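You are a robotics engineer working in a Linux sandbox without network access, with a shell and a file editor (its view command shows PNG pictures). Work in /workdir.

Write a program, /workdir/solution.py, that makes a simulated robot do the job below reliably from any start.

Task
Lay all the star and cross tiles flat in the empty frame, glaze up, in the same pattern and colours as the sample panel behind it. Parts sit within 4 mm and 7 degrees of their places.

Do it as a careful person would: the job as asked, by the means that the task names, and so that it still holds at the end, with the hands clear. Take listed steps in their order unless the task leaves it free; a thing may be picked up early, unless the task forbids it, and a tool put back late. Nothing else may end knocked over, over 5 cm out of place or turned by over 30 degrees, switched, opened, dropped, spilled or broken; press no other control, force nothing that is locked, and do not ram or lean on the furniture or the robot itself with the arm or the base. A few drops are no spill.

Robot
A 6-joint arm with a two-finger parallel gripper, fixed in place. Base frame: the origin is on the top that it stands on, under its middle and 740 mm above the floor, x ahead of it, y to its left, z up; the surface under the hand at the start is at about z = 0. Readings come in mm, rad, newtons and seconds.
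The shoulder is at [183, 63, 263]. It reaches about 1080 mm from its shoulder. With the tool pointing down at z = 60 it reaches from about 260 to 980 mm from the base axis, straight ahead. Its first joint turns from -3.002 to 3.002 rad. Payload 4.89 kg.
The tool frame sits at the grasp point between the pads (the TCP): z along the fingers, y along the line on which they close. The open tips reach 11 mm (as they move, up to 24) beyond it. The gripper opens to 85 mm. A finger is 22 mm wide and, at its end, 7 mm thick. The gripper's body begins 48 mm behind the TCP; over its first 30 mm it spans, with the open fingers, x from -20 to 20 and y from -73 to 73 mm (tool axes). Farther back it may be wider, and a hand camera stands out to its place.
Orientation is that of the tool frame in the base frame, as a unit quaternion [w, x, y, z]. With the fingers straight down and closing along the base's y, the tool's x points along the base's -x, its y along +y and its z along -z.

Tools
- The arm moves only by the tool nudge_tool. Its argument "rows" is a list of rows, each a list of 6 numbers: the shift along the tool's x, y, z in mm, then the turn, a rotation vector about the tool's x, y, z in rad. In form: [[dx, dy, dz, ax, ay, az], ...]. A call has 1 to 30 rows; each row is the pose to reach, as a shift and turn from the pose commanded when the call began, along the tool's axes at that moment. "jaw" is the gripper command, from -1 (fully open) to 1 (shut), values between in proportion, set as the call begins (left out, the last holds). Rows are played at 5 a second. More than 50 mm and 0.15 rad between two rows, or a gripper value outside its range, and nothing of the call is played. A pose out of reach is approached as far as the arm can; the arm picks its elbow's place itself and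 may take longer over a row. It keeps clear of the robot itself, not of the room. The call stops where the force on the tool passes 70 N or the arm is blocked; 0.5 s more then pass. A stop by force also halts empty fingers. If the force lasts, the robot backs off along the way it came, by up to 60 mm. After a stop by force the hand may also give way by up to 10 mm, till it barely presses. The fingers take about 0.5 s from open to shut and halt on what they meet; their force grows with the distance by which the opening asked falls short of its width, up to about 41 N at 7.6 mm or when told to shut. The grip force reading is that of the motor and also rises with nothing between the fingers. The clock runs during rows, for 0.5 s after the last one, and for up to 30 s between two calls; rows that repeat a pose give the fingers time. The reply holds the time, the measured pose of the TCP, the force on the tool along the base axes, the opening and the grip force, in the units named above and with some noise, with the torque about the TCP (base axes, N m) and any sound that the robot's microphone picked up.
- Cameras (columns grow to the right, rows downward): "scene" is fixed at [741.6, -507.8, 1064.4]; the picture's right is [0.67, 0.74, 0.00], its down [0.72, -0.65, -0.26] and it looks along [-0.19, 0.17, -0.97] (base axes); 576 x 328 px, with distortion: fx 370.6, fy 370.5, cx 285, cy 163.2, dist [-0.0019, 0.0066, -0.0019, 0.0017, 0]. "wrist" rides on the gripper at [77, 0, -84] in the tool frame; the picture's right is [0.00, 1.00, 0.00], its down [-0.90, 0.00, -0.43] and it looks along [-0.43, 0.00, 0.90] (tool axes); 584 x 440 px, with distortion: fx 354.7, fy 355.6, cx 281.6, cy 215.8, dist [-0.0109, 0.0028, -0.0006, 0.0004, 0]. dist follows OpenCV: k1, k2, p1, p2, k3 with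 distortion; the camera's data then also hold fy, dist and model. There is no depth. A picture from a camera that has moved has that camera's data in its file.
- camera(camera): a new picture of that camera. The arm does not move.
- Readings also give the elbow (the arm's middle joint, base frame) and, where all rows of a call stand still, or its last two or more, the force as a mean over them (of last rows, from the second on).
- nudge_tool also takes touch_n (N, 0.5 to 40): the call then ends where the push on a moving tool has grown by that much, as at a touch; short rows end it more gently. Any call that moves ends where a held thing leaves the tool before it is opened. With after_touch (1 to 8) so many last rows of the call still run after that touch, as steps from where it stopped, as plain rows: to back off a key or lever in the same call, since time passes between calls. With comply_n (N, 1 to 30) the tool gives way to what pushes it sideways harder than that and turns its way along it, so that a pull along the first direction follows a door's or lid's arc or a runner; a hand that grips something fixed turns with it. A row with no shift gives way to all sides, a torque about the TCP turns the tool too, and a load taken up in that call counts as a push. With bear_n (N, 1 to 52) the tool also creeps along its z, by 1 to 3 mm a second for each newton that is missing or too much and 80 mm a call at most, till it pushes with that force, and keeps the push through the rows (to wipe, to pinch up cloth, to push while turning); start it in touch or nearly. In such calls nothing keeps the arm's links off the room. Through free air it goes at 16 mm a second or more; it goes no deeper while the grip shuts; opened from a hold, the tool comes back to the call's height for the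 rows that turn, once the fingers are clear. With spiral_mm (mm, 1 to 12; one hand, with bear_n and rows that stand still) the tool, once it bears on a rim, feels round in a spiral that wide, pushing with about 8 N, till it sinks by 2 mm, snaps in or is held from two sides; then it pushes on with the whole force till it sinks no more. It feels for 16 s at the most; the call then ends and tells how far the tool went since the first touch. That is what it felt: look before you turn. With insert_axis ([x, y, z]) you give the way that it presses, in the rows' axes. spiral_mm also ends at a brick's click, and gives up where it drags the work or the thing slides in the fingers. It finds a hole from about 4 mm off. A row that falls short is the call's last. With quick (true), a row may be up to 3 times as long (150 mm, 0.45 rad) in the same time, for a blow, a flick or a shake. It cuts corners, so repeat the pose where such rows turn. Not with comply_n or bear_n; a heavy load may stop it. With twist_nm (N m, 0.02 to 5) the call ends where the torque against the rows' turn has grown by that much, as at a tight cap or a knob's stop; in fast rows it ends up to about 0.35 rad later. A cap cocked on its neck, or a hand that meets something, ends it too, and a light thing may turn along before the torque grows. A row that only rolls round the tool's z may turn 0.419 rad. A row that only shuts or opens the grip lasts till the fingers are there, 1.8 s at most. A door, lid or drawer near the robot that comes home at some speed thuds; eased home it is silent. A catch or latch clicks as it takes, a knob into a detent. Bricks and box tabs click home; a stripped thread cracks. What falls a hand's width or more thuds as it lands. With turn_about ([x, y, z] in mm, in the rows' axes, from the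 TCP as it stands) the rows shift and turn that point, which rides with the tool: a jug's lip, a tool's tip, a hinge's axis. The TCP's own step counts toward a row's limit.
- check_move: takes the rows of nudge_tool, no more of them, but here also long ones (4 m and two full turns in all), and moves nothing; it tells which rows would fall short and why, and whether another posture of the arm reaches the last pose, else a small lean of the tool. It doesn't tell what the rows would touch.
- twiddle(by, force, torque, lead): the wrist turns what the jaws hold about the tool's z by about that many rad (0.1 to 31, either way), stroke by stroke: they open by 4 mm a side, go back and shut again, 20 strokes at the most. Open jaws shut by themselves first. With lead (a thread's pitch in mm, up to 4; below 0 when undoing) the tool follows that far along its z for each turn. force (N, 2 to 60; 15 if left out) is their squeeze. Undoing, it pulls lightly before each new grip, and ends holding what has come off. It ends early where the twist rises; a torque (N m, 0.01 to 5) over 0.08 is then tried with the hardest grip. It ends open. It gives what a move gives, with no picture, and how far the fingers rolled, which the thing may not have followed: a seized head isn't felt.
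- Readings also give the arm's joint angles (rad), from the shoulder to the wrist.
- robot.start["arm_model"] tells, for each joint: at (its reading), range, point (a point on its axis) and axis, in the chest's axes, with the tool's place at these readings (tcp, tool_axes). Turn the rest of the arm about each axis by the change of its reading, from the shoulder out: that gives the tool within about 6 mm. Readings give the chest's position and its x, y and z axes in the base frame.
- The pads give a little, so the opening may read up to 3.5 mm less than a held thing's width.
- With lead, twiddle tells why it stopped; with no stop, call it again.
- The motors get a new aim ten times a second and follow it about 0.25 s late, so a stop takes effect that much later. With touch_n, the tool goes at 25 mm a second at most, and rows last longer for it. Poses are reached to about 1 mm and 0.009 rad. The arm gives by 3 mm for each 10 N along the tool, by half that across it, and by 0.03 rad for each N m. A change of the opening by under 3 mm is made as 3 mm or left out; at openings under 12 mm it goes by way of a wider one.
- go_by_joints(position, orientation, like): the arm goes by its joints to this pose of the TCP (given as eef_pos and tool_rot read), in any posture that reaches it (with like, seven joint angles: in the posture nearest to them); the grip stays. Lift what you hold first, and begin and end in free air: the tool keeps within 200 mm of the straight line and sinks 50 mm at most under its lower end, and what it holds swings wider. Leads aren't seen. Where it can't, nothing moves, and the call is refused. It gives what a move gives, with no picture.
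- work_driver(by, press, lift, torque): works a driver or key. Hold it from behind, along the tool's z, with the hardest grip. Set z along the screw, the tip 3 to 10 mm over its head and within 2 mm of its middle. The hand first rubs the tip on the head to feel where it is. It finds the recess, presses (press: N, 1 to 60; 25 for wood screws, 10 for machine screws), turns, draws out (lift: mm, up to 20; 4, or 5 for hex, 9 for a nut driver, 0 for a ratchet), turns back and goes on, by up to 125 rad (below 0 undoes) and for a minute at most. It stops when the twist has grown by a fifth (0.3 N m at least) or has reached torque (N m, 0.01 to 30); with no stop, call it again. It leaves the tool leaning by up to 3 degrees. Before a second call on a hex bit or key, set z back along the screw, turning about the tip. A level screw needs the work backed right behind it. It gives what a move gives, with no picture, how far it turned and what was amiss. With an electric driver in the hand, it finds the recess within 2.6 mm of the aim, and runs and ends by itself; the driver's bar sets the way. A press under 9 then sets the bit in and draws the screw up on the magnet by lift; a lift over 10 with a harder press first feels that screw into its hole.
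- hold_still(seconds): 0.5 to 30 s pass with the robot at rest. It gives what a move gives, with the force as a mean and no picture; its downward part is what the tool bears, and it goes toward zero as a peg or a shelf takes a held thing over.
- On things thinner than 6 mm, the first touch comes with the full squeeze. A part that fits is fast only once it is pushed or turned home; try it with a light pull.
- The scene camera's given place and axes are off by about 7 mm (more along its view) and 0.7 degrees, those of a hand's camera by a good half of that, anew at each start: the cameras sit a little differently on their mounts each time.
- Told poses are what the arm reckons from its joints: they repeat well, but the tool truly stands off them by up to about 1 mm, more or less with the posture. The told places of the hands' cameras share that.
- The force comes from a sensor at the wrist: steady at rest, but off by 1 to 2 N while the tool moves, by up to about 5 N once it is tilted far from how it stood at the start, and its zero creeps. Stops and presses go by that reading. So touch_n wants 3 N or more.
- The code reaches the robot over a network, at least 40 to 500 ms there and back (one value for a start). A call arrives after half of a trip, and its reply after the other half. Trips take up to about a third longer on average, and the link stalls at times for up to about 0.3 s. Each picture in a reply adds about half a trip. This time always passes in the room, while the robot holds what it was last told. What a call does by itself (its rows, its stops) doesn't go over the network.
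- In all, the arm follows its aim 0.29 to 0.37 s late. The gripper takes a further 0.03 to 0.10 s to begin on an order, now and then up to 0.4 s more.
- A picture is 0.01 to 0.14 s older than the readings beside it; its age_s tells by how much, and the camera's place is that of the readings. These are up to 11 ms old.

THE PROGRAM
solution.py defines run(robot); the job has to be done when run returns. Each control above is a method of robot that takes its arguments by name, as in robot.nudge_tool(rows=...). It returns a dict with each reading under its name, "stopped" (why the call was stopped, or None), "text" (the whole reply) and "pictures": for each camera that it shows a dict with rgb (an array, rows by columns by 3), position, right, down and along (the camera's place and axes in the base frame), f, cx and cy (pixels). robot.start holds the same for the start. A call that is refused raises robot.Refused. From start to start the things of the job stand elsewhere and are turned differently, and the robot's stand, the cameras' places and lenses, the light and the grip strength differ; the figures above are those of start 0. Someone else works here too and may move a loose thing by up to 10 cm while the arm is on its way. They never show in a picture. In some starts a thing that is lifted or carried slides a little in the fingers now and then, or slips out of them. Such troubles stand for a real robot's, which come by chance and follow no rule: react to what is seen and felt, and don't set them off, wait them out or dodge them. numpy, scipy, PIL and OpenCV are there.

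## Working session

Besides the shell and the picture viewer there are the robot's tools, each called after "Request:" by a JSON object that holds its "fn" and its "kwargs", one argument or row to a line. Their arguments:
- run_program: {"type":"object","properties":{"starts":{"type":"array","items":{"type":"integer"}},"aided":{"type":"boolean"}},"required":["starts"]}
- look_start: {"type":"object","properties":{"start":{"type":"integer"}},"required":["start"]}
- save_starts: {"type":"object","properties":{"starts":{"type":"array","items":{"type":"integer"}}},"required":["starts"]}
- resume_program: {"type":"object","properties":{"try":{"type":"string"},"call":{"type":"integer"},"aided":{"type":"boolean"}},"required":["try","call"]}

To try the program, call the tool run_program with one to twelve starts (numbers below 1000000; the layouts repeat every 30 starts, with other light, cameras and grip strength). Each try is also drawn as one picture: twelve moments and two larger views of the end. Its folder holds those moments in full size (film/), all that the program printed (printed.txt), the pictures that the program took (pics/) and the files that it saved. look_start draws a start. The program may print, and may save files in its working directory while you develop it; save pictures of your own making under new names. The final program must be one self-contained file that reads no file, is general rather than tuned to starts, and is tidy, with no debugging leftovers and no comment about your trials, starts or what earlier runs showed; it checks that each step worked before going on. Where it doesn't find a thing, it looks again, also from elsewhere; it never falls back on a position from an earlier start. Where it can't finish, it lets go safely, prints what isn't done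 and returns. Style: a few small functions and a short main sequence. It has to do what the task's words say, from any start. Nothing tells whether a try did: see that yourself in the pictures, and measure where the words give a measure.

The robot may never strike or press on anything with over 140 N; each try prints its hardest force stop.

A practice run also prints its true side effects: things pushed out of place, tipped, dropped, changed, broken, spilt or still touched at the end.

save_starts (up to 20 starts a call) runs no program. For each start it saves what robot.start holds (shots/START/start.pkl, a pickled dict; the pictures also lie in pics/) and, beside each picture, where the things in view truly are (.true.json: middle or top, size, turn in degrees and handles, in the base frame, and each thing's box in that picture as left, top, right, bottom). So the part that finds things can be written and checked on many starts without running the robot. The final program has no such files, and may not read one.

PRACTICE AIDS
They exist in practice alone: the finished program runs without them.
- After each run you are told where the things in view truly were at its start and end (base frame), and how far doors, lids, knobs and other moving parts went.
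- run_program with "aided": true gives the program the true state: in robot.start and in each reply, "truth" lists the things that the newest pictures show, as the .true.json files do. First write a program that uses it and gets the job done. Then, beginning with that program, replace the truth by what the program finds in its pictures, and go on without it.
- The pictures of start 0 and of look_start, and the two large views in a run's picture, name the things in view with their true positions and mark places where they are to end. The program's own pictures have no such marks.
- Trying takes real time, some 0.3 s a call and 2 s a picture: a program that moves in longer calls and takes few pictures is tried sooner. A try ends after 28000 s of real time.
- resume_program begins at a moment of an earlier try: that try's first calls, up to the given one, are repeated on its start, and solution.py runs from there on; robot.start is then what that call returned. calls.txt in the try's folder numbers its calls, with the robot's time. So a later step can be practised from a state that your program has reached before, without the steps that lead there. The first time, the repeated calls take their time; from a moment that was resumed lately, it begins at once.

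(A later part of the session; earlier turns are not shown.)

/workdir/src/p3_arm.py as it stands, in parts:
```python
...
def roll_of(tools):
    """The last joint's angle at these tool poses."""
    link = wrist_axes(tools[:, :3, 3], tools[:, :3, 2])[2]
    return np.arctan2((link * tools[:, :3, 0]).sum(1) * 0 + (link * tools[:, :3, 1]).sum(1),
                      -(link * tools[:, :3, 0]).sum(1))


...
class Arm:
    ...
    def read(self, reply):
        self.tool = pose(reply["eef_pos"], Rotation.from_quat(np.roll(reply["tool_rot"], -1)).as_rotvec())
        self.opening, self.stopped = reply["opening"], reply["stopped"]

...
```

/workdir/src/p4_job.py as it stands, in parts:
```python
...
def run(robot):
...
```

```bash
            if room >= wanted:
                return tools
            if best is None or room > best[0]:
                best = room, tools
        return best[1] if best[0] > 5 else None

    def travel(self, goal, height=70, opening=None):
        """Goes to a pose through free air; True once it is there."""
        tools = self.route(goal, height)
        if tools is None or not self.follow(tools or [goal], opening):
            return False
        return norm(difference(self.tool, goal)[:3]) < 10

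    def can_reach(self, *tools):
        return "would fall short" not in self.robot.check_move(rows=self.rows(tools))

    def settle(self, goal, within=0.6, **options):
        """Works off what a move has left over."""
        for _ in range(4):
            off = difference(self.tool, goal)
            if norm(off[:2]) < within and abs(off[2]) < within and norm(off[3:]) < within / 50:
                return True
            if not self.follow(path(self.tool, goal, 20), **options):
                return False
        return True

    def lower(self, goal, slow=10.0, force=4.0):
        """Goes down to a pose, the last part slowly; False where it touched something first."""
        near = raised(goal, min(slow, max(self.tool[2, 3] - goal[2, 3], 0)))
        return self.follow(path(self.tool, near, 5) + path(near, goal, 2.0), touch_n=force)

    def grip(self, opening):
        self.follow([self.tool] * 3, opening)

    def rise(self, dz, opening=None):
        """Goes straight up, after the fingers have moved if an opening is given."""
        wait = [] if opening is None else [self.tool] * 4
        return self.follow(wait + [raised(self.tool, min(dz, 6))] + path(raised(self.tool, min(dz, 6)), raised(self.tool, dz), 20), opening)

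    def aim(self, point, distance, direction=(0, 0, -1), yaws=np.arange(0, 360, 30) * DEG):
        """Brings a point into the upper middle of the wrist picture and returns that view, or None."""
        lens = self.camera @ self.mount
        ray = lens[:3, :3] @ [0, -0.1, 1]
        tools = []
        for yaw in yaws:
            for tilt in np.array([-35, -20, -5, 10, 20, 35, 50]) * DEG:
                tool = hand_pose(yaw, tilt)
                tool[:3, 3] = point - tool[:3, :3] @ (lens[:3, 3] + distance * ray)
                tools.append(tool)
        tools = np.array(tools)
        room = clearance(tools, self.panels)
        askew = np.arccos(np.clip(tools[:, :3, :3] @ ray @ direction / norm(ray) / norm(direction), -1, 1))
        cost = askew / 0.25 + abs(roll_of(tools) - roll_of(self.tool[None])) + np.maximum(50 - room, 0) / 10
        usable = (room > 20) & (tools[:, 2, 3] > 75)
        for k in [k for k in np.argsort(cost) if usable[k]][:3]:
            if self.travel(tools[k], opening=OPEN):
                return self.look()
        return None


E
cat > p4_job.py <<'E'
# ---------------------------------------------------------------- the table as last seen

class Bench:
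    """Where the frame and the tiles are, and which tile belongs where."""

    def __init__(self, frame):
        self.frame, self.tiles, self.pattern = frame, [], []

    def place(self, index):
        kind, local = self.pattern[index]
        return Tile(kind, raised(self.frame @ local, LAID))

    def in_frame(self, point, margin=0.0):
        return bool((abs(apply(inv(self.frame), point)[:2]) < OUTSIDE[2] + margin).all())

    def move_frame(self, frame):
        shift = frame @ inv(self.frame)
        self.tiles = [Tile(t.kind, shift @ t.pose) if self.in_frame(middle_of(t)) else t for t in self.tiles]
        self.frame = frame

    def offset(self, tile, index):
        """How far a tile is from a place of the pattern: (distance, angle)."""
        place = self.place(index)
        if tile.kind != place.kind:
            return np.inf, np.inf
        nearest = min((T for T in turns_of(place)), key=lambda T: norm(difference(T, tile.pose)[3:]))
        return norm(middle_of(tile) - middle_of(place)), norm(difference(nearest, tile.pose)[3:])

    def sits(self, tile, index):
        distance, angle = self.offset(tile, index)
        return distance < 2.8 and angle < 4.5 * DEG

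    def open_places(self):
        return [k for k in range(len(self.pattern)) if not any(self.sits(t, k) for t in self.tiles)]

    def spare_tiles(self):
        return [t for t in self.tiles if not any(self.sits(t, k) for k in range(len(self.pattern)))]

    def missing(self):
        return Counter(place.kind for place in self.pattern) - Counter(tile.kind for tile in self.tiles)

    def forget(self, tile):
        self.tiles = [t for t in self.tiles if t is not tile]

    def solids(self, near):
        """(outline, height) of what stands near a point."""
        (a, b), (c, d) = INSIDE[2], OUTSIDE[2]
        parts = [(INSIDE, FLOOR)] + [(rectangle(c, (d - b) / 2) + [0, s * (b + d) / 2], RIM) for s in (-1, 1)] \
            + [(rectangle((c - a) / 2, d) + [s * (a + c) / 2, 0], RIM) for s in (-1, 1)]
        solids = [(turned(part, heading(self.frame)) + self.frame[:2, 3], z) for part, z in parts]
        solids = solids if self.in_frame(near, 90) else []
        outlines = [outline_of(t) for t in self.tiles if norm((middle_of(t) - near)[:2]) < 125]
        return solids + [(outline[:, :2], outline[:, 2].max()) for outline in outlines]

    def refine(self, views, tile, reaches=(5, 3, 2, 1, 1)):
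        """Fits a tile to the views, as lying flat on table or bed unless it clearly doesn't."""
        free, free_quality = fit_tile(views, tile, FREE, reaches)
        height = LAID if self.in_frame(middle_of(free)) else THICK
        eye, seen = views[0].eye, free.pose[:3, 3]
        below = eye + (seen - eye) * (height - eye[2]) / (seen[2] - eye[2])
        flat, quality = fit_tile(views, Tile(tile.kind, level(*below, heading(free.pose))), FLAT, (2, 1, 1))
        doubt = norm(eye - seen) * (0.025 if tile.kind in ("corner", "edge") else 0.015) / len(views)
        lies_flat = middle_of(free)[2] - height < doubt and slope(free.pose) < (3 + doubt / 2) * DEG
        return (flat, quality) if lies_flat or free_quality < quality - 0.1 else (free, free_quality)

    def recheck(self, view):
        """Follows the known tiles that a view shows well, and forgets those that are gone."""
        kept = []
        for tile in self.tiles:
            distance = norm(view.eye - middle_of(tile))
            if distance > 480 or view.eye[2] < 0.6 * distance or not in_full_view(view, tile, 0.85):
                kept.append(tile)
                continue
            tile, quality = self.refine([view], tile, (4, 2, 1, 1))
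            if quality > 0.6:
                kept.append(tile)
        self.tiles = kept

    def discover(self, view, centre, half, heights=(THICK,), least=0.62):
        """Adds the tiles in a view that aren't known yet."""
        def overlaps(a, b):
            return norm(middle_of(a) - middle_of(b)) < 30 and abs(middle_of(a) - middle_of(b))[2] < 9

        found = []
        for height in heights:
            for _, rough in spot_tiles(view, centre, half, height, least=least):
                if any(t.kind == rough.kind and spread(t.pose, rough.pose) < 8 for t in self.tiles):
                    continue
                tile, quality = self.refine([view], rough)
                if tile.kind in STARS and glaze_of(view, tile.pose) != tile.kind:
                    continue
                if quality > 0.7 and THICK - 1 < middle_of(tile)[2] < LAID + 30:
                    found.append((quality ** 2 * len(tile_edges(tile.kind).points) ** 0.3, tile))
        seen = list(self.tiles)
        for _, tile in sorted(found, key=lambda item: -item[0]):
            if not any(overlaps(tile, other) for other in seen):
                seen.append(tile)
                if in_full_view(view, tile):
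                    self.tiles.append(tile)

    def observe(self, view, centre, half, **search):
        if view is None:
            return
        if self.in_frame(centre, 40):
            self.track_frame(view)
        self.recheck(view)
        self.discover(view, centre, half, **search)

    def track_frame(self, view):
        """Follows the frame; False where the view doesn't show it as expected."""
        frame, quality = fit_frame([view], self.frame, False, (4, 2, 1, 1), FLAT * [.3, .3, 1, 1, 1, .05, 1])
        if quality > 0.5:
            self.move_frame(frame)
        return quality > 0.5


def turns_of(tile):
    """The poses in which a tile looks the same."""
    count = SYMMETRY[tile.kind]
    return [tile.pose @ level(yaw=2 * np.pi * k / count) for k in range(count)]


# ---------------------------------------------------------------- taking stock

def glimpse_frame(arm):
    """A rough pose of the frame from either camera, turning the hand on the spot if neither shows it."""
    pictures = list(arm.robot.start["pictures"].values())
    for roll in (None, -1.5, 0.0, 1.5, 2.8, -2.8):
        if roll is not None:
            goal = raised(arm.tool, max(0, 330 - arm.tool[2, 3])) @ level(yaw=roll - roll_of(arm.tool[None])[0])
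            arm.follow(path(arm.tool, goal, 40))
            pictures = [arm.robot.camera(camera=name)["pictures"][name] for name in ("scene", "wrist")]
        score, frame = max((spot_frame(View(picture)) for picture in pictures), key=lambda match: match[0])
        if score > 0.58:
            yield raised(frame, -RIM)


def sample_guesses(frame):
    """The sample leans behind one of the frame's long sides."""
    return [frame @ level(yaw=yaw) @ pose((0, 310, 130), (62 * DEG, 0, 0)) for yaw in (0, np.pi)]


def find_frame(arm):
    """Finds the frame and, from views all round it, how the wrist camera sits on its mount."""
    for frame in glimpse_frame(arm):
        arm.panels, arm.hub = sample_guesses(frame), frame[:3, 3]
        ahead = heading(arm.tool) + np.pi + roll_of(arm.tool[None])[0]
        outward = np.arctan2(*frame[1::-1, 3]) - 0.25
        turns = [-2.2, -0.8, 0.8, 2.2] if roll_of(arm.tool[None])[0] > 0 else [2.2, 0.8, -0.8, -2.2]
        views = []
        for turn, distance, lean in zip(turns, (330, 230, 300, 210), (0.1, 0.5, 0.0, 0.4)):
            yaw = outward + turn
            views.append(arm.aim(frame[:3, 3], distance, (lean * np.cos(yaw), lean * np.sin(yaw), -1),
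                                 yaw + np.array([-0.3, 0, 0.3])))
            if views[0] is not None and len(views) == 1:
                score, nearer = spot_frame(views[0])
                frame = raised(nearer, -RIM) if score > 0.6 else frame
        views = [view for view in views if view is not None]
        if len(views) >= 3:
            mount, frame, quality = calibrate(views, frame)
            if quality > 0.75:
                arm.mount = mount
                return frame
    raise Stuck("the empty frame wasn't found")


def read_sample(arm, bench):
    """Finds the sample panel and takes the pattern from it."""
    guesses = sample_guesses(bench.frame)
    scene = View(arm.robot.start["pictures"]["scene"])
    guesses.sort(key=lambda guess: -np.ptp(scene.plan(guess, 100, 5)[0], axis=2).mean())
    for distance, aside in ((340, 0), (400, 0.3), (400, -0.3)):
        for guess in guesses:
            view = arm.aim(guess[:3, 3], distance, guess[:3, :3] @ [aside, -0.2, -1],
                           heading(guess) + np.array([60, 75, 90, 105, 120]) * DEG)
            panel = view and spot_panel(view, guess)
            if panel is None:
                continue
            colours = [glaze_of(view, panel @ place) for place in STAR_PLACES]
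            if None not in colours:
                if (panel[:3, 3] - bench.frame[:3, 3]) @ bench.frame[:3, 1] < 0:
                    bench.frame = bench.frame @ level(yaw=np.pi)
                arm.panels = [panel]
                bench.pattern = CROSS_PLACES + [Tile(*star) for star in zip(colours, STAR_PLACES)]
                return
    raise Stuck("the sample panel wasn't found")


NEAR_ROUND = [(300, 190), (300, -90), (0, 170), (-290, 160), (-290, -90)]
FAR_ROUND = [(0, -230), (280, -260), (450, 50), (280, 330), (-280, 320), (-420, 30), (-250, -260), (0, 0)]


def survey(arm, bench):
    """Looks round the table till every tile of the pattern has been seen."""
    for x, y in NEAR_ROUND + FAR_ROUND:
        if not bench.missing():
            return
        point = apply(bench.frame, (x, y, THICK))
        bench.observe(arm.aim(point, 360), point, 300)


# ---------------------------------------------------------------- gripping

# In the tile's axes: where the pads meet it, the way the camera looks, the width between the pads,
# how far the tips go below the glaze, and how much less this grip is liked than the best.
Grip = namedtuple("Grip", "x y yaw width depth cost")
GRIPS = {
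    "cross": [Grip(0, 0, 45, 52.3, 9, 0), Grip(24.5, 0, 0, 21.4, 9, 2), Grip(24.5, 0, 180, 21.4, 9, 4)],
    "edge": [Grip(0, 24.5, 90, 21.4, 9, 0), Grip(0, 24.5, -90, 21.4, 9, 2),
             Grip(0, 19.8, 0, 37.6, 6, 4), Grip(0, 19.8, 180, 37.6, 6, 4)],
    "corner": [Grip(24.5, 5.85, 0, 9.7, 6, 0), Grip(5.85, 24.5, 90, 9.7, 6, 0),
               Grip(24.5, 5.85, 180, 9.7, 6, 3), Grip(5.85, 24.5, -90, 9.7, 6, 3)],
    **{kind: [Grip(0, 0, 22.5, 68.2, 6, 0)] for kind in STARS}}
TILTS = np.array([0, 10, 20, 30, 38, 45, -10, -18, -26]) * DEG
Plan = namedtuple("Plan", "cost tool width opening direct")
HOVER, CARRY = 50.0, LAID + THICK + 10    # hand above a tile to look; glaze height while carrying


def grip_pose(grip, tilt, depth):
    """The tool's pose on a tile, in the tile's axes; depth is that of the pads' lowest corners."""
    tips = level(grip.x, grip.y, 11 * abs(np.sin(tilt)) - depth) @ hand_pose(grip.yaw * DEG, tilt)
    return tips @ level(z=-tip_reach(grip.width))


def finger_gap(tool, openings, solids):
    """The least sideways gap between the fingers and whatever reaches up to them."""
    points = apply(tool, np.vstack([finger_points(opening) for opening in openings]))
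    low = [(outline, points[points[:, 2] < top + 1]) for outline, top in solids]
    return min([distance_outside(outline, p).min() for outline, p in low if len(p)] + [20])


def finger_lift(tool, openings, solids):
    """How far the tool must stay above a pose for the fingers to clear what is under them."""
    points = apply(tool, np.vstack([finger_points(opening) for opening in openings]))
    heights = [(points[distance_outside(outline, points) < 1.5, 2], top) for outline, top in solids]
    return max([top + 1.3 - z.min() for z, top in heights if len(z)] + [1.3 - points[:, 2].min(), 0])


def room_cost(arm, tools, above):
    """Grows as the arm's room shrinks at tool poses and above them; infinite where there is too little."""
    room = np.minimum(clearance(tools, arm.panels), clearance([raised(T, above) for T in tools], arm.panels))
    return np.where(room > 10, np.maximum(35 - room, 0) / 5, np.inf)


def plan_grips(arm, bench, tile, place):
    """The ways to pick a tile up, best first; a direct one also allows laying it in its place."""
    centre, plans = middle_of(tile), []
    bench.forget(tile)
    others = bench.solids(centre)
    bench.tiles.append(tile)
    itself = [(outline_of(tile)[:, :2], centre[2])]
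    for grip in GRIPS[tile.kind]:
        for tilt, depth in [(0, grip.depth), (0, 4)] + [(tilt, 11.5) for tilt in TILTS[1:]]:
            hold = grip_pose(grip, tilt, depth)
            tools = np.array([T @ hold for T in turns_of(tile)])
            laying = room_cost(arm, [T @ hold for T in turns_of(place)], 25).min() if tilt == 0 else np.inf
            costs = grip.cost + room_cost(arm, tools, HOVER) + min(laying, 15) + abs(tilt) * 6 + 6 * (depth == 4)
            costs += 0.5 * abs(roll_of(tools) - roll_of(arm.tool[None]))
            for tool, cost in zip(tools, costs):
                for play in (12, 7) if cost < np.inf else ():
                    opening = min(grip.width + play, OPEN)
                    gap = min(finger_gap(tool, (grip.width, opening), others), finger_gap(tool, (opening,), itself) + 3)
                    if gap > 1.5:
                        plans.append(Plan(cost + max(5 - gap, 0) * 1.5 + (play < 10), tool, grip.width, opening, laying < 15))
    return sorted(plans, key=lambda plan: plan.cost)


def nearest_like(bench, tile, within):
    alike = [t for t in bench.spare_tiles() if t.kind == tile.kind and spread(t.pose, tile.pose) < within]
    return min(alike, key=lambda t: spread(t.pose, tile.pose), default=None)


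def pick(arm, bench, tile, place):
    """Looks at a tile from close by and picks it up.  Returns (plan, tile in the tool's axes) or None."""
    plans = plan_grips(arm, bench, tile, place)
    if not any(arm.travel(raised(plan.tool, HOVER), opening=OPEN) for plan in plans[:4]):
        return None
    bench.observe(arm.look(), middle_of(tile), 150)
    tile = nearest_like(bench, tile, 25)
    for plan in plan_grips(arm, bench, tile, place)[:12] if tile else ():
        above = raised(plan.tool, 20)
        if norm(difference(arm.tool, above)[3:]) > 0.3 and not arm.travel(raised(plan.tool, HOVER)):
            continue
        if not arm.can_reach(above, plan.tool):
            continue
        arm.follow(path(arm.tool, above, 15) + [above] * 2, plan.opening)
        if arm.settle(above, 1.2) and arm.lower(plan.tool, 20) and arm.settle(plan.tool, 0.9, touch_n=4):
            arm.grip(0)
            if -4.5 < arm.opening - plan.width < (3 if slope(plan.tool) < 0.1 else 9):
                bench.forget(tile)
                return plan, Tile(tile.kind, inv(arm.tool) @ tile.pose)
        arm.rise(HOVER, plan.opening)
        break
    return None


def feel_held(arm, view, held):
    """The held tile's pose in the tool's axes as a view shows it, or None."""
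    expected = Tile(held.kind, arm.tool @ held.pose)
    tile, quality = max((fit_tile([view], expected, FREE, reaches) for reaches in ((3, 2, 1, 1), (9, 6, 4, 2, 1, 1))),
                        key=lambda result: result[1])
    change = difference(expected.pose, tile.pose)
    if norm(change[3:5]) < 3 * DEG and abs(change[2]) < 2.5:
        upright = expected.pose @ level(*change[:2], 0, change[5])
        tile, quality = fit_tile([view], Tile(held.kind, upright), FLAT + [0, 0, 0.15, 0, 0, 0, 0], (2, 1, 1))
    return Tile(held.kind, inv(arm.tool) @ tile.pose) if quality > 0.6 else None


def best_landing(arm, bench, held, width, targets, extra=0.0):
    """Of these poses for the held tile, the best to let go at: (the pose, the tool's pose), or None."""
    tools = np.array([T @ inv(held.pose) for T in targets])
    costs = extra + room_cost(arm, tools, 25) + 0.5 * abs(roll_of(tools) - roll_of(arm.tool[None]))
    options = []
    for k in [k for k in np.argsort(costs) if costs[k] < np.inf][:8]:
        lift = max(1.0, finger_lift(tools[k], (width, width + 8), bench.solids(targets[k][:3, 3])))
        options.append((costs[k] + lift, targets[k], raised(tools[k], lift)))
    return min(options, key=lambda option: option[0])[1:] if options else None


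def carry(arm, held, target):
    """Carries the held tile to just above a pose; False where that failed."""
    hold = inv(held.pose)
    above = raised(target, CARRY - target[2, 3]) @ hold
    return arm.travel(above, above[2, 3])


def holding(arm, width):
    return arm.opening > width / 2 - 2


def lay(arm, bench, held, width, index):
    """Lays the held tile in its place.  Returns the tile as it is held where that can't be done."""
    for _ in range(3):
        landing = best_landing(arm, bench, held, width, turns_of(bench.place(index)))
        if landing is None or not carry(arm, held, landing[0]) or not holding(arm, width):
            return held
        view = arm.look()
        seen = feel_held(arm, view, held)
        if seen is None:
            return held
        held = seen
        outline = outline_of(Tile(held.kind, arm.tool @ held.pose))
        view.hide(np.vstack([outline + [0, 0, 1], outline - [0, 0, THICK]]))
        if not bench.track_frame(view):
            return held
        landing = best_landing(arm, bench, held, width, turns_of(bench.place(index)))
        if landing is None or slope(landing[1]) > 15 * DEG:
            return held
        target, tool = landing
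        if norm(difference(arm.tool, tool)[3:]) > 0.3:
            continue
        above = raised(tool, LAID + THICK + 4 - (tool @ held.pose)[2, 3])
        if arm.settle(above, 0.9) and arm.lower(tool, 20) and arm.settle(tool, 0.6, touch_n=4):
            arm.rise(30, width + 8)
            bench.tiles.append(Tile(held.kind, target))
            return None
        if not holding(arm, width):
            return held
        arm.rise(20)
    return held


def free_spots(bench):
    """Level poses on the bare table among the things of the job, where the arm works at ease."""
    spots = [raised(bench.frame @ level(x, y), THICK) for x in range(-330, 331, 30) for y in range(-200, 171, 30)]
    return [T for T in spots if not bench.in_frame(T[:3, 3], 70) and 340 < norm(T[:2, 3] - SHOULDER_AXIS[:2]) < 830
            and all(norm((middle_of(t) - T[:3, 3])[:2]) > 105 for t in bench.tiles)]


def set_aside(arm, bench, held, width):
    """Puts the held tile down on a free spot of the table, to be picked up afresh."""
    here = arm.tool @ held.pose
    centre = level(*OUTLINE[held.kind].mean(0))
    spots = sorted(free_spots(bench), key=lambda T: spread(T, here))[:40]
    targets = [T @ level(yaw=yaw) @ inv(centre) for T in spots for yaw in np.arange(0, 360, 30) * DEG]
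    landing = best_landing(arm, bench, held, width, targets, np.array([spread(T, here) / 100 for T in targets]))
    if landing is not None and carry(arm, held, landing[0]) and holding(arm, width):
        arm.lower(landing[1], 20)
        bench.tiles.append(Tile(held.kind, arm.tool @ held.pose))
        arm.rise(40, width + 8)
    elif holding(arm, width):
        raise Stuck("no way to put a tile down")


def look_for(arm, bench, point):
    """Looks round a point, also for tiles that lie on top of something."""
    point = np.array([*point[:2], THICK])
    for distance in (260, 200, 330):
        bench.observe(arm.aim(point, distance), point, 220, heights=(THICK, 28, 42), least=0.5)
        if not bench.missing():
            return


# ---------------------------------------------------------------- the job

def next_move(bench, failures):
    """(tile, place index) to go on with: strays in the frame first, then crosses, then the stars between them."""
    moves = []
    for index in bench.open_places():
        place = bench.place(index)
        for tile in bench.spare_tiles():
            if tile.kind == place.kind and failures[index] < 6:
                stray = bench.in_frame(middle_of(tile), 10)
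                distance = spread(tile.pose, place.pose)
                moves.append(((not stray, tile.kind in STARS, failures[index] // 2, round(spread(tile.pose, bench.frame)),
                               distance if stray else -distance), tile, index))
    return min(moves, key=lambda move: move[0])[1:] if moves else (None, None)


def move_tile(arm, bench, tile, index):
    """One try at bringing a tile to its place, and a look at what came of it."""
    picked = pick(arm, bench, tile, bench.place(index))
    if picked is None:
        if bench.missing():
            look_for(arm, bench, middle_of(tile))
        return
    plan, held = picked
    if plan.direct:
        held = lay(arm, bench, held, plan.width, index)
    if held is not None and holding(arm, plan.width):
        set_aside(arm, bench, held, plan.width)
    elif held is None:
        point = middle_of(bench.place(index))
        back = arm.tool[:3, 0] * -15
        arm.travel(level(*(point + back - arm.tool[:3, 3])[:2], 85 - arm.tool[2, 3]) @ arm.tool, opening=OPEN)
        bench.observe(arm.look(), point, 150)
    if bench.missing():
        look_for(arm, bench, arm.tool[:3, 3])


def inspect(arm, bench):
    """Measures the tiles in the frame from two sides."""
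    point = raised(bench.frame, LAID)[:3, 3]
    views = [arm.aim(point, 260, (bench.frame[:3, 0] * lean) - [0, 0, 1]) for lean in (0.3, -0.3)]
    views = [view for view in views if view is not None]
    if not views:
        raise Stuck("the frame can't be looked at")
    bench.track_frame(views[0])
    fits = [bench.refine(views, t, (3, 2, 1, 1)) if bench.in_frame(middle_of(t)) else (t, 1) for t in bench.tiles]
    bench.tiles = [tile for tile, quality in fits if quality > 0.6]


def lay_panel(arm, bench):
    failures = Counter()
    for _ in range(3):
        survey(arm, bench)
        while (move := next_move(bench, failures))[0] is not None:
            move_tile(arm, bench, *move)
            failures[move[1]] += 1
            if bench.missing():
                survey(arm, bench)
        inspect(arm, bench)
        if not bench.open_places():
            return


def run(robot):
    arm, bench = Arm(robot), None
    try:
        bench = Bench(find_frame(arm))
        read_sample(arm, bench)
        lay_panel(arm, bench)
    except (Stuck, robot.Refused) as reason:
        print("Stopped:", reason)
    if bench is None or not bench.pattern:
        print("Not done: no tile was laid.")
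    elif bench.open_places():
        print("Not done: tiles not in place:", ", ".join(bench.pattern[k].kind for k in bench.open_places()))
    else:
        print("All tiles lie in the frame as in the sample.")
E
cat > dev_tail.py <<'E'


# ======== development only
import pickle as _pk, time as _tm, traceback as _tb, builtins as _bi
np.set_printoptions(suppress=True, precision=1, linewidth=200)
_S = {"n": 0, "t": 0, "arm": None, "bench": None}
def _d(t):
    if t is None: return "None"
    return f"{t.kind}@{t.pose[:3,3]} y{heading(t.pose)/DEG:.1f} s{slope(t.pose)/DEG:.1f}"
def _log(*a): print(f"[{_S['n']} {_S['t']:.0f}s]", *a)
class _Rec:
    def __init__(s, r): s.r, s.start, s.Refused, s.calls = r, r.start, r.Refused, []
    def __getattr__(s, name):
        def f(**k):
            out = getattr(s.r, name)(**k); _S["n"] += 1; _S["t"] = out.get("time_s", _S["t"])
            s.calls.append((name, k, {a: b for a, b in out.items() if a != "truth"}))
            if out.get("stopped"): _log("STOP", out["stopped"][:110], out["eef_pos"], out["ft_force"], out["opening"])
            for line in out["text"].split("\n"):
                if any(w in line for w in ("sound", "leant", "fell short", "fall short", "heard", "thud")): _log("TEXT", line[:200])
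            return out
        return f
def _wrap(name, show):
    g = globals(); f = g[name]
    def w(*a, **k):
        r = f(*a, **k)
        try: show(r, *a, **k)
        except Exception: _tb.print_exc()
        return r
    g[name] = w
def _state(b):
    out = []
    for k in range(len(b.pattern)):
        c = sorted(b.tiles, key=lambda t: b.offset(t, k)[0])[:1]
        if c and b.offset(c[0], k)[0] < 15: d, a = b.offset(c[0], k); out.append(f"{k}:{d:.1f}/{a/DEG:.1f}")
    return " ".join(out)
_wrap("calibrate", lambda r, *a: _log("calib", difference(np.eye(4), r[0]) * [1, 1, 1, 1e3, 1e3, 1e3], r[1][:3, 3], round(heading(r[1]) / DEG, 2), round(r[2], 2), len(a[0])))
_wrap("read_sample", lambda r, arm, b: _log("sample", difference(b.frame, arm.panels[0]) * [1, 1, 1, 57.3, 57.3, 57.3], [p.kind for p in b.pattern[12:]]))
_wrap("survey", lambda r, arm, b: _log("survey", len(b.tiles), dict(b.missing())))
_wrap("look_for", lambda r, arm, b, p: _log("LOOK_FOR", p, dict(b.missing()), [_d(t) for t in b.spare_tiles() if norm((t.pose[:3, 3] - p)[:2]) < 150]))
_wrap("pick", lambda r, arm, b, t, p: _log("pick", _d(t), "FAILED" if r is None else f"cost {r[0].cost:.1f} w {r[0].width} got {arm.opening} tilt {slope(r[0].tool)/DEG:.0f} direct {r[0].direct}"))
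_wrap("feel_held", lambda r, arm, v, h: _log("  held", "NONE" if r is None else difference(h.pose, r.pose) * [1, 1, 1, 57.3, 57.3, 57.3], arm.opening))
_wrap("lay", lambda r, arm, b, h, w, i: r is None or _log("  LAY FAILED", i, arm.opening))
_wrap("set_aside", lambda r, arm, b, h, w: _log("  set aside", _d(b.tiles[-1])))
_wrap("move_tile", lambda r, arm, b, t, i: _log("  ->", i, "OPEN" if i in b.open_places() else "ok", _state(b)))
_wrap("inspect", lambda r, arm, b: _log("inspect", b.open_places(), _state(b)))
_run = run
def run(robot):
    rec = _Rec(robot); t0 = _tm.time()
    try: _run(rec)
    finally:
        _log("real", round(_tm.time() - t0), "cpu", round(_tm.process_time()))
        if not getattr(robot, "replay", False): _pk.dump((robot.start, rec.calls), open("rec.pkl", "wb"))
E
cat > /workdir/build.sh <<'E'
#!/bin/bash
cd /workdir/src
cat p1_things.py p2_vision.py p3_arm.py p4_job.py > /workdir/solution.py
[ "$1" = final ] || cat dev_tail.py >> /workdir/solution.py
E
chmod +x /workdir/build.sh; /workdir/build.sh; cd /workdir; cat > my/t2.py <<'E'
exec(open('/workdir/solution.py').read())
import pickle
np.set_printoptions(precision=3)
L=pickle.load(open('/workdir/runs/004_start0/log.pkl','rb'))
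panel=pose((530,80,132),(62*DEG,0,0))
for n,p,l,t in L[5:12]+L[-3:]:
    T=pose(l['eef_pos'], Rotation.from_quat(np.roll(l['tool_rot'], -1)).as_rotvec())
    c,r,sp=arm_balls(T[None])
    print(roll_of(T[None]),l['joint angles'][-1],c[0,8],l['elbow'],sp,clearance([T],[panel]))
    P=path(T,level(500,-100,100)@hand_pose(2),40); print('   ',len(P),norm(difference(P[-1],level(500,-100,100)@hand_pose(2))),norm(difference(T,P[0])[3:]))
v=View(L[19][1],pose((-1.4,-2.6,-9.9),(-.01,.007,.002)))
P=spot_panel(v,sample_guesses(level(542,-233))[0]); print(P,[glaze_of(v,P@x) for x in STAR_PLACES])
E
python3 my/t2.py
```

```text
[0.328] 0.33 [ 129.547 -184.128  639.741] [129.9, -184.1, 640.1] [189.003] [69.5]
    28 8.038877405924082e-14 0.12759601780545074
[0.868] 0.867 [145.18  -62.558 674.71 ] [144.9, -62.0, 674.9] [225.838] [95.961]
    28 8.038877405924082e-14 0.12742302146676374
[2.438] 2.438 [142.154 -60.546 675.624] [141.9, -60.9, 676.1] [132.652] [95.963]
    40 8.038877405924082e-14 0.12853986738973802
[0.761] 0.763 [152.971 -84.216 669.126] [152.9, -84.1, 669.1] [170.774] [99.034]
    28 8.038877405924082e-14 0.12787948159535967
[-0.698] -0.698 [143.487 -61.205 675.26 ] [143.0, -60.8, 675.1] [225.191] [95.914]
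    16 8.038877405924082e-14 0.1251208041295587
[-2.275] -2.274 [143.123 -61.248 675.327] [143.0, -60.8, 675.1] [181.477] [95.974]
    5 8.038877405924082e-14 0.07985882251781261
[-2.172] -2.173 [149.269 -49.347 675.638] [149.1, -49.0, 675.9] [141.955] [93.368]
    5 8.038877405924082e-14 0.11234146711312844
[-2.389] -2.389 [341.062 -68.245 574.482] [341.0, -68.0, 573.9] [79.68] [85.188]
    9 8.038877405924082e-14 0.03845127521203222
[-2.405] -2.405 [144.65  -70.704 673.499] [144.9, -70.9, 673.1] [116.487] [97.735]
    6 8.038877405924082e-14 0.11324252826621872
[-1.48] -1.482 [-44.657 125.451 655.406] [-44.0, 125.0, 656.0] [118.821] [-7.659]
    11 8.038877405924082e-14 0.12720367109537992
[[  1.      0.002  -0.005 529.807]
 [ -0.006   0.471  -0.882  79.885]
 [  0.      0.882   0.471 132.449]
 [  0.      0.      0.      1.   ]] ['white', 'yellow', 'blue', 'blue', 'yellow', 'white']
```

Request:
{"fn": "run_program", "kwargs": {
  "starts": [0]
}}

```text
start 0: the program ran to its end; ended at 148 s after 66 calls; force stops 0; side effects: none; picture: runs/005_start0/film.png
truly, at the start (base frame, mm): tile frame middle [542.0, -233.0, 13.0], turned 0.0 degrees; corner tile middle [417.0, -47.0, 7.0], turned -16.0 degrees; corner tile middle [498.0, -92.0, 7.0], turned 12.0 degrees; corner tile middle [571.0, -81.0, 7.0], turned 14.0 degrees; corner tile middle [634.0, -82.0, 7.0], turned -7.0 degrees; edge tile middle [754.0, -231.0, 7.0], turned -10.0 degrees; edge tile middle [743.0, -134.0, 7.0], turned -5.0 degrees; edge tile middle [732.0, -27.0, 7.0], turned 9.0 degrees; edge tile middle [851.0, -218.0, 7.0], turned 17.0 degrees; edge tile middle [900.0, -132.0, 7.0], turned 11.0 degrees; edge tile middle [849.0, -48.0, 7.0], turned -74.0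 degrees; white star tile middle [187.0, -188.0, 7.0], turned -3.0 degrees; yellow star tile middle [328.0, -373.0, 7.0], turned -11.0 degrees; blue star tile middle [314.0, -84.0, 7.0], turned 9.0 degrees; blue star tile middle [187.0, -334.0, 7.0], turned -7.0 degrees; yellow star tile middle [201.0, -49.0, 7.0], turned -9.0 degrees
truly, at the end (base frame, mm): tile frame middle [542.0, -233.0, 13.0], turned 0.0 degrees; corner tile middle [417.0, -47.0, 7.0], turned -16.0 degrees; corner tile middle [498.0, -92.0, 7.0], turned 12.0 degrees; corner tile middle [571.0, -81.0, 7.0], turned 14.0 degrees; corner tile middle [634.0, -82.0, 7.0], turned -7.0 degrees; edge tile middle [754.0, -231.0, 7.0], turned -10.0 degrees; edge tile middle [743.0, -134.0, 7.0], turned -5.0 degrees; edge tile middle [732.0, -27.0, 7.0], turned 9.0 degrees; edge tile middle [851.0, -218.0, 7.0], turned 17.0 degrees; edge tile middle [900.0, -132.0, 7.0], turned 11.0 degrees; edge tile middle [849.0, -48.0, 7.0], turned -74.0 degrees; white star tile middle [187.0, -188.0, 7.0], turned -3.0 degrees; yellow star tile middle [328.0, -373.0, 7.0], turned -11.0 degrees; blue star tile middle [314.0, -84.0, 7.0], turned 9.0 degrees; blue star tile middle [187.0, -334.0, 7.0], turned -7.0 degrees; yellow star tile middle [201.0, -49.0, 7.0], turned -9.0 degrees
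[8 17s] calib [ -6.2  -8.2  16.  -20.6  25.2 -60. ] [ 541.5 -233.6  -25. ] 3.84 0.68 4
[20 43s] calib [ -6.3  -9.3  16.2 -23.1  22.8 -23.1] [ 541.6 -233.1  -25. ] 1.71 0.66 4
[31 68s] calib [ -7.5 -28.5  16.  -78.8  28.4 -21.7] [ 541.1 -233.1  -25. ] 1.89 0.38 4
[43 95s] calib [ -7.2 -28.7  15.6 -78.7  27.5 -13.5] [ 541.2 -233.   -25. ] 1.43 0.39 4
[55 125s] calib [ -2.6 -17.8  12.2 -18.7   9.5   4.5] [ 541.6 -232.4  -25. ] -0.11 0.57 4
[66 147s] calib [  -4.7   -6.1   15.2  -11.9   28.  -140.6] [ 540.6 -232.4  -25. ] 8.4 0.68 4
Stopped: the empty frame wasn't found
Not done: no tile was laid.
[66 147s] real 99 cpu 7
```

```bash
cd /workdir/src; sed -i 's/yield raised(frame, -RIM)/yield frame/; s/frame = raised(nearer, -RIM) if score/frame = nearer if score/' p4_job.py; sed -i '/ahead = heading(arm.tool) + np.pi/d' p4_job.py; sed -i 's/np.arctan2((link \* tools\[:, :3, 0\]).sum(1) \* 0 + (link/np.arctan2((link/' p3_arm.py; ../build.sh
cat > ../my/replay.py <<'E'
"""Replays a recorded run: python3 replay.py runs/NNN [source]; import for use."""
import pickle,sys,types
class Refused(Exception): pass
class End(BaseException): pass
class Fake:
    replay=True; Refused=Refused
    def __init__(s,d,upto=None):
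        s.start,s.calls=pickle.load(open(d+'/rec.pkl','rb')); s.i=0; s.upto=upto or len(s.calls)
    def __getattr__(s,name):
        def f(**k):
            if s.i>=s.upto or s.calls[s.i][0]!=name: raise End(s.i)
            s.i+=1; return s.calls[s.i-1][2]
        return f
def load(src):
    m=types.ModuleType('sol'); exec(compile(open(src).read(),src,'exec'),m.__dict__); return m
def state(d,upto,src=None,quiet=True):
    """(module, arm, bench) at the moment the program asks for call upto+1"""
    m=load(src or d+'/solution.py')
    if quiet: m._log=lambda *a:None
    try: m.run(Fake(d,upto))
    except End as e:
        tb=e.__traceback__; L={}
        while tb:
            L.update(tb.tb_frame.f_locals); tb=tb.tb_next
        return m,L
    return m,None
E
```

```text
(no output)
```

Request:
{"fn": "run_program", "kwargs": {
  "starts": [0]
}}

```text
start 0: the program ran to its end; ended at 826 s after 365 calls; force stops 0; side effects: none; picture: runs/006_start0/film.png
truly, at the start (base frame, mm): tile frame middle [542.0, -233.0, 13.0], turned 0.0 degrees; corner tile middle [417.0, -47.0, 7.0], turned -16.0 degrees; corner tile middle [498.0, -92.0, 7.0], turned 12.0 degrees; corner tile middle [571.0, -81.0, 7.0], turned 14.0 degrees; corner tile middle [634.0, -82.0, 7.0], turned -7.0 degrees; edge tile middle [754.0, -231.0, 7.0], turned -10.0 degrees; edge tile middle [743.0, -134.0, 7.0], turned -5.0 degrees; edge tile middle [732.0, -27.0, 7.0], turned 9.0 degrees; edge tile middle [851.0, -218.0, 7.0], turned 17.0 degrees; edge tile middle [900.0, -132.0, 7.0], turned 11.0 degrees; edge tile middle [849.0, -48.0, 7.0], turned -74.0 degrees; white star tile middle [187.0, -188.0, 7.0], turned -3.0 degrees; yellow star tile middle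 [328.0, -373.0, 7.0], turned -11.0 degrees; blue star tile middle [314.0, -84.0, 7.0], turned 9.0 degrees; blue star tile middle [187.0, -334.0, 7.0], turned -7.0 degrees; yellow star tile middle [201.0, -49.0, 7.0], turned -9.0 degrees
truly, at the end (base frame, mm): tile frame middle [542.0, -233.0, 13.0], turned 0.0 degrees; corner tile middle [417.0, -47.0, 7.0], turned -16.0 degrees; corner tile middle [440.0, -173.0, 23.0], turned -91.0 degrees; corner tile middle [443.0, -294.0, 23.0], turned 1.0 degrees; corner tile middle [644.0, -293.0, 23.0], turned 89.0 degrees; edge tile middle [443.0, -233.0, 23.0], turned -90.0 degrees; edge tile middle [502.0, -292.0, 23.0], turned 0.0 degrees; edge tile middle [581.0, -291.0, 23.0], turned 1.0 degrees; edge tile middle [502.0, -174.0, 23.0], turned 180.0 degrees; edge tile middle [900.0, -132.0, 7.0], turned 11.0 degrees; edge tile middle [581.0, -174.0, 23.0], turned -180.0 degrees; white star tile middle [462.0, -272.0, 23.0], turned 0.0 degrees; yellow star tile middle [541.0, -193.0, 23.0], turned 46.0 degrees; blue star tile middle [623.0, -272.0, 23.0], turned 45.0 degrees; blue star tile middle [461.0, -193.0, 23.0], turned 46.0 degrees; yellow star tile middle [541.0, -273.0, 23.0], turned 0.0 degrees
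.3 3:0.2/0.9 4:3.2/0.2 5:3.3/1.1 7:0.9/0.3 8:0.7/0.7 9:1.9/0.3 10:1.2/0.4 11:0.9/0.1 12:1.3/0.1 14:1.6/0.8 15:1.0/0.4 16:0.4/0.4 17:2.1/0.2
[331 755s] pick edge@[ 500.9 -310.1   30. ] y-0.4 s0.0 FAILED
[331 755s]   -> 4 OPEN 0:1.0/0.4 1:0.9/1.3 3:0.2/0.9 4:3.2/0.2 5:3.3/1.1 7:0.9/0.3 8:0.7/0.7 9:1.9/0.3 10:1.2/0.4 11:0.9/0.1 12:1.3/0.1 14:1.6/0.8 15:1.0/0.4 16:0.4/0.4 17:2.1/0.2
[331 755s] pick edge@[ 500.9 -310.1   30. ] y-0.4 s0.0 FAILED
[331 755s]   -> 4 OPEN 0:1.0/0.4 1:0.9/1.3 3:0.2/0.9 4:3.2/0.2 5:3.3/1.1 7:0.9/0.3 8:0.7/0.7 9:1.9/0.3 10:1.2/0.4 11:0.9/0.1 12:1.3/0.1 14:1.6/0.8 15:1.0/0.4 16:0.4/0.4 17:2.1/0.2
[331 755s] pick edge@[ 500.9 -310.1   30. ] y-0.4 s0.0 FAILED
[331 755s]   -> 4 OPEN 0:1.0/0.4 1:0.9/1.3 3:0.2/0.9 4:3.2/0.2 5:3.3/1.1 7:0.9/0.3 8:0.7/0.7 9:1.9/0.3 10:1.2/0.4 11:0.9/0.1 12:1.3/0.1 14:1.6/0.8 15:1.0/0.4 16:0.4/0.4 17:2.1/0.2
[331 755s] pick edge@[ 500.9 -310.1   30. ] y-0.4 s0.0 FAILED
[331 755s]   -> 4 OPEN 0:1.0/0.4 1:0.9/1.3 3:0.2/0.9 4:3.2/0.2 5:3.3/1.1 7:0.9/0.3 8:0.7/0.7 9:1.9/0.3 10:1.2/0.4 11:0.9/0.1 12:1.3/0.1 14:1.6/0.8 15:1.0/0.4 16:0.4/0.4 17:2.1/0.2
[337 771s] pick yellow@[203.3 -48.3  14. ] y36.0 s0.0 cost 19.0 w 68.2 got 71.3 tilt 38 direct False
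[340 780s]   set aside yellow@[ 330.6 -223.    14.9] y29.7 s0.1
[340 780s]   -> 13 OPEN 0:1.0/0.4 1:0.9/1.3 3:0.2/0.9 4:3.2/0.2 5:3.3/1.1 7:0.9/0.3 8:0.7/0.7 9:1.9/0.3 10:1.2/0.4 11:0.9/0.1 12:1.3/0.1 14:1.6/0.8 15:1.0/0.4 16:0.4/0.4 17:2.1/0.2
[346 793s] pick yellow@[ 330.6 -223.    14.9] y29.7 s0.1 cost 0.0 w 68.2 got 67.9 tilt 0 direct True
[348 796s]   held [ 0.1 -0.2  0.   0.  -0.  -0.5] 67.9
[353 806s]   -> 13 ok 0:1.0/0.4 1:1.0/1.5 3:0.2/0.9 4:1.7/0.0 5:2.1/0.1 7:1.4/0.0 8:0.7/0.7 9:1.9/0.3 10:0.7/0.5 11:0.9/0.0 12:1.3/0.1 13:0.8/0.1 14:1.6/1.0 15:1.0/0.4 16:0.3/0.3 17:2.1/0.2
[357 812s] inspect [2, 6] 0:2.3/0.2 1:1.2/1.3 3:0.0/0.8 4:2.0/0.0 5:2.4/0.2 7:1.1/0.0 8:1.0/0.8 9:2.0/0.4 10:1.0/0.4 11:1.4/0.0 12:1.2/0.1 13:0.8/0.1 14:1.8/0.8 15:0.9/0.4 16:0.4/0.4 17:1.9/0.2
[357 812s] survey 21 {}
[361 819s] inspect [2, 6] 0:2.2/0.3 1:1.0/1.4 3:0.3/0.8 4:1.8/0.0 5:2.2/0.2 7:1.4/0.0 8:1.1/0.8 9:1.8/0.4 10:0.8/0.4 11:1.2/0.0 12:1.0/0.1 13:0.8/0.1 14:1.5/0.7 15:0.7/0.3 16:0.4/0.4 17:1.7/0.2
[361 819s] survey 21 {}
[365 825s] inspect [2, 6] 0:2.2/0.4 1:1.1/1.2 3:0.2/0.7 4:1.9/0.0 5:2.3/0.3 7:1.2/0.0 8:1.0/0.8 9:1.7/0.4 10:0.9/0.4 11:1.4/0.1 12:1.1/0.0 13:0.8/0.1 14:1.7/0.8 15:0.9/0.4 16:0.4/0.4 17:1.8/0.2
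Not done: tiles not in place: corner, edge
[365 825s] real 718 cpu 49
```

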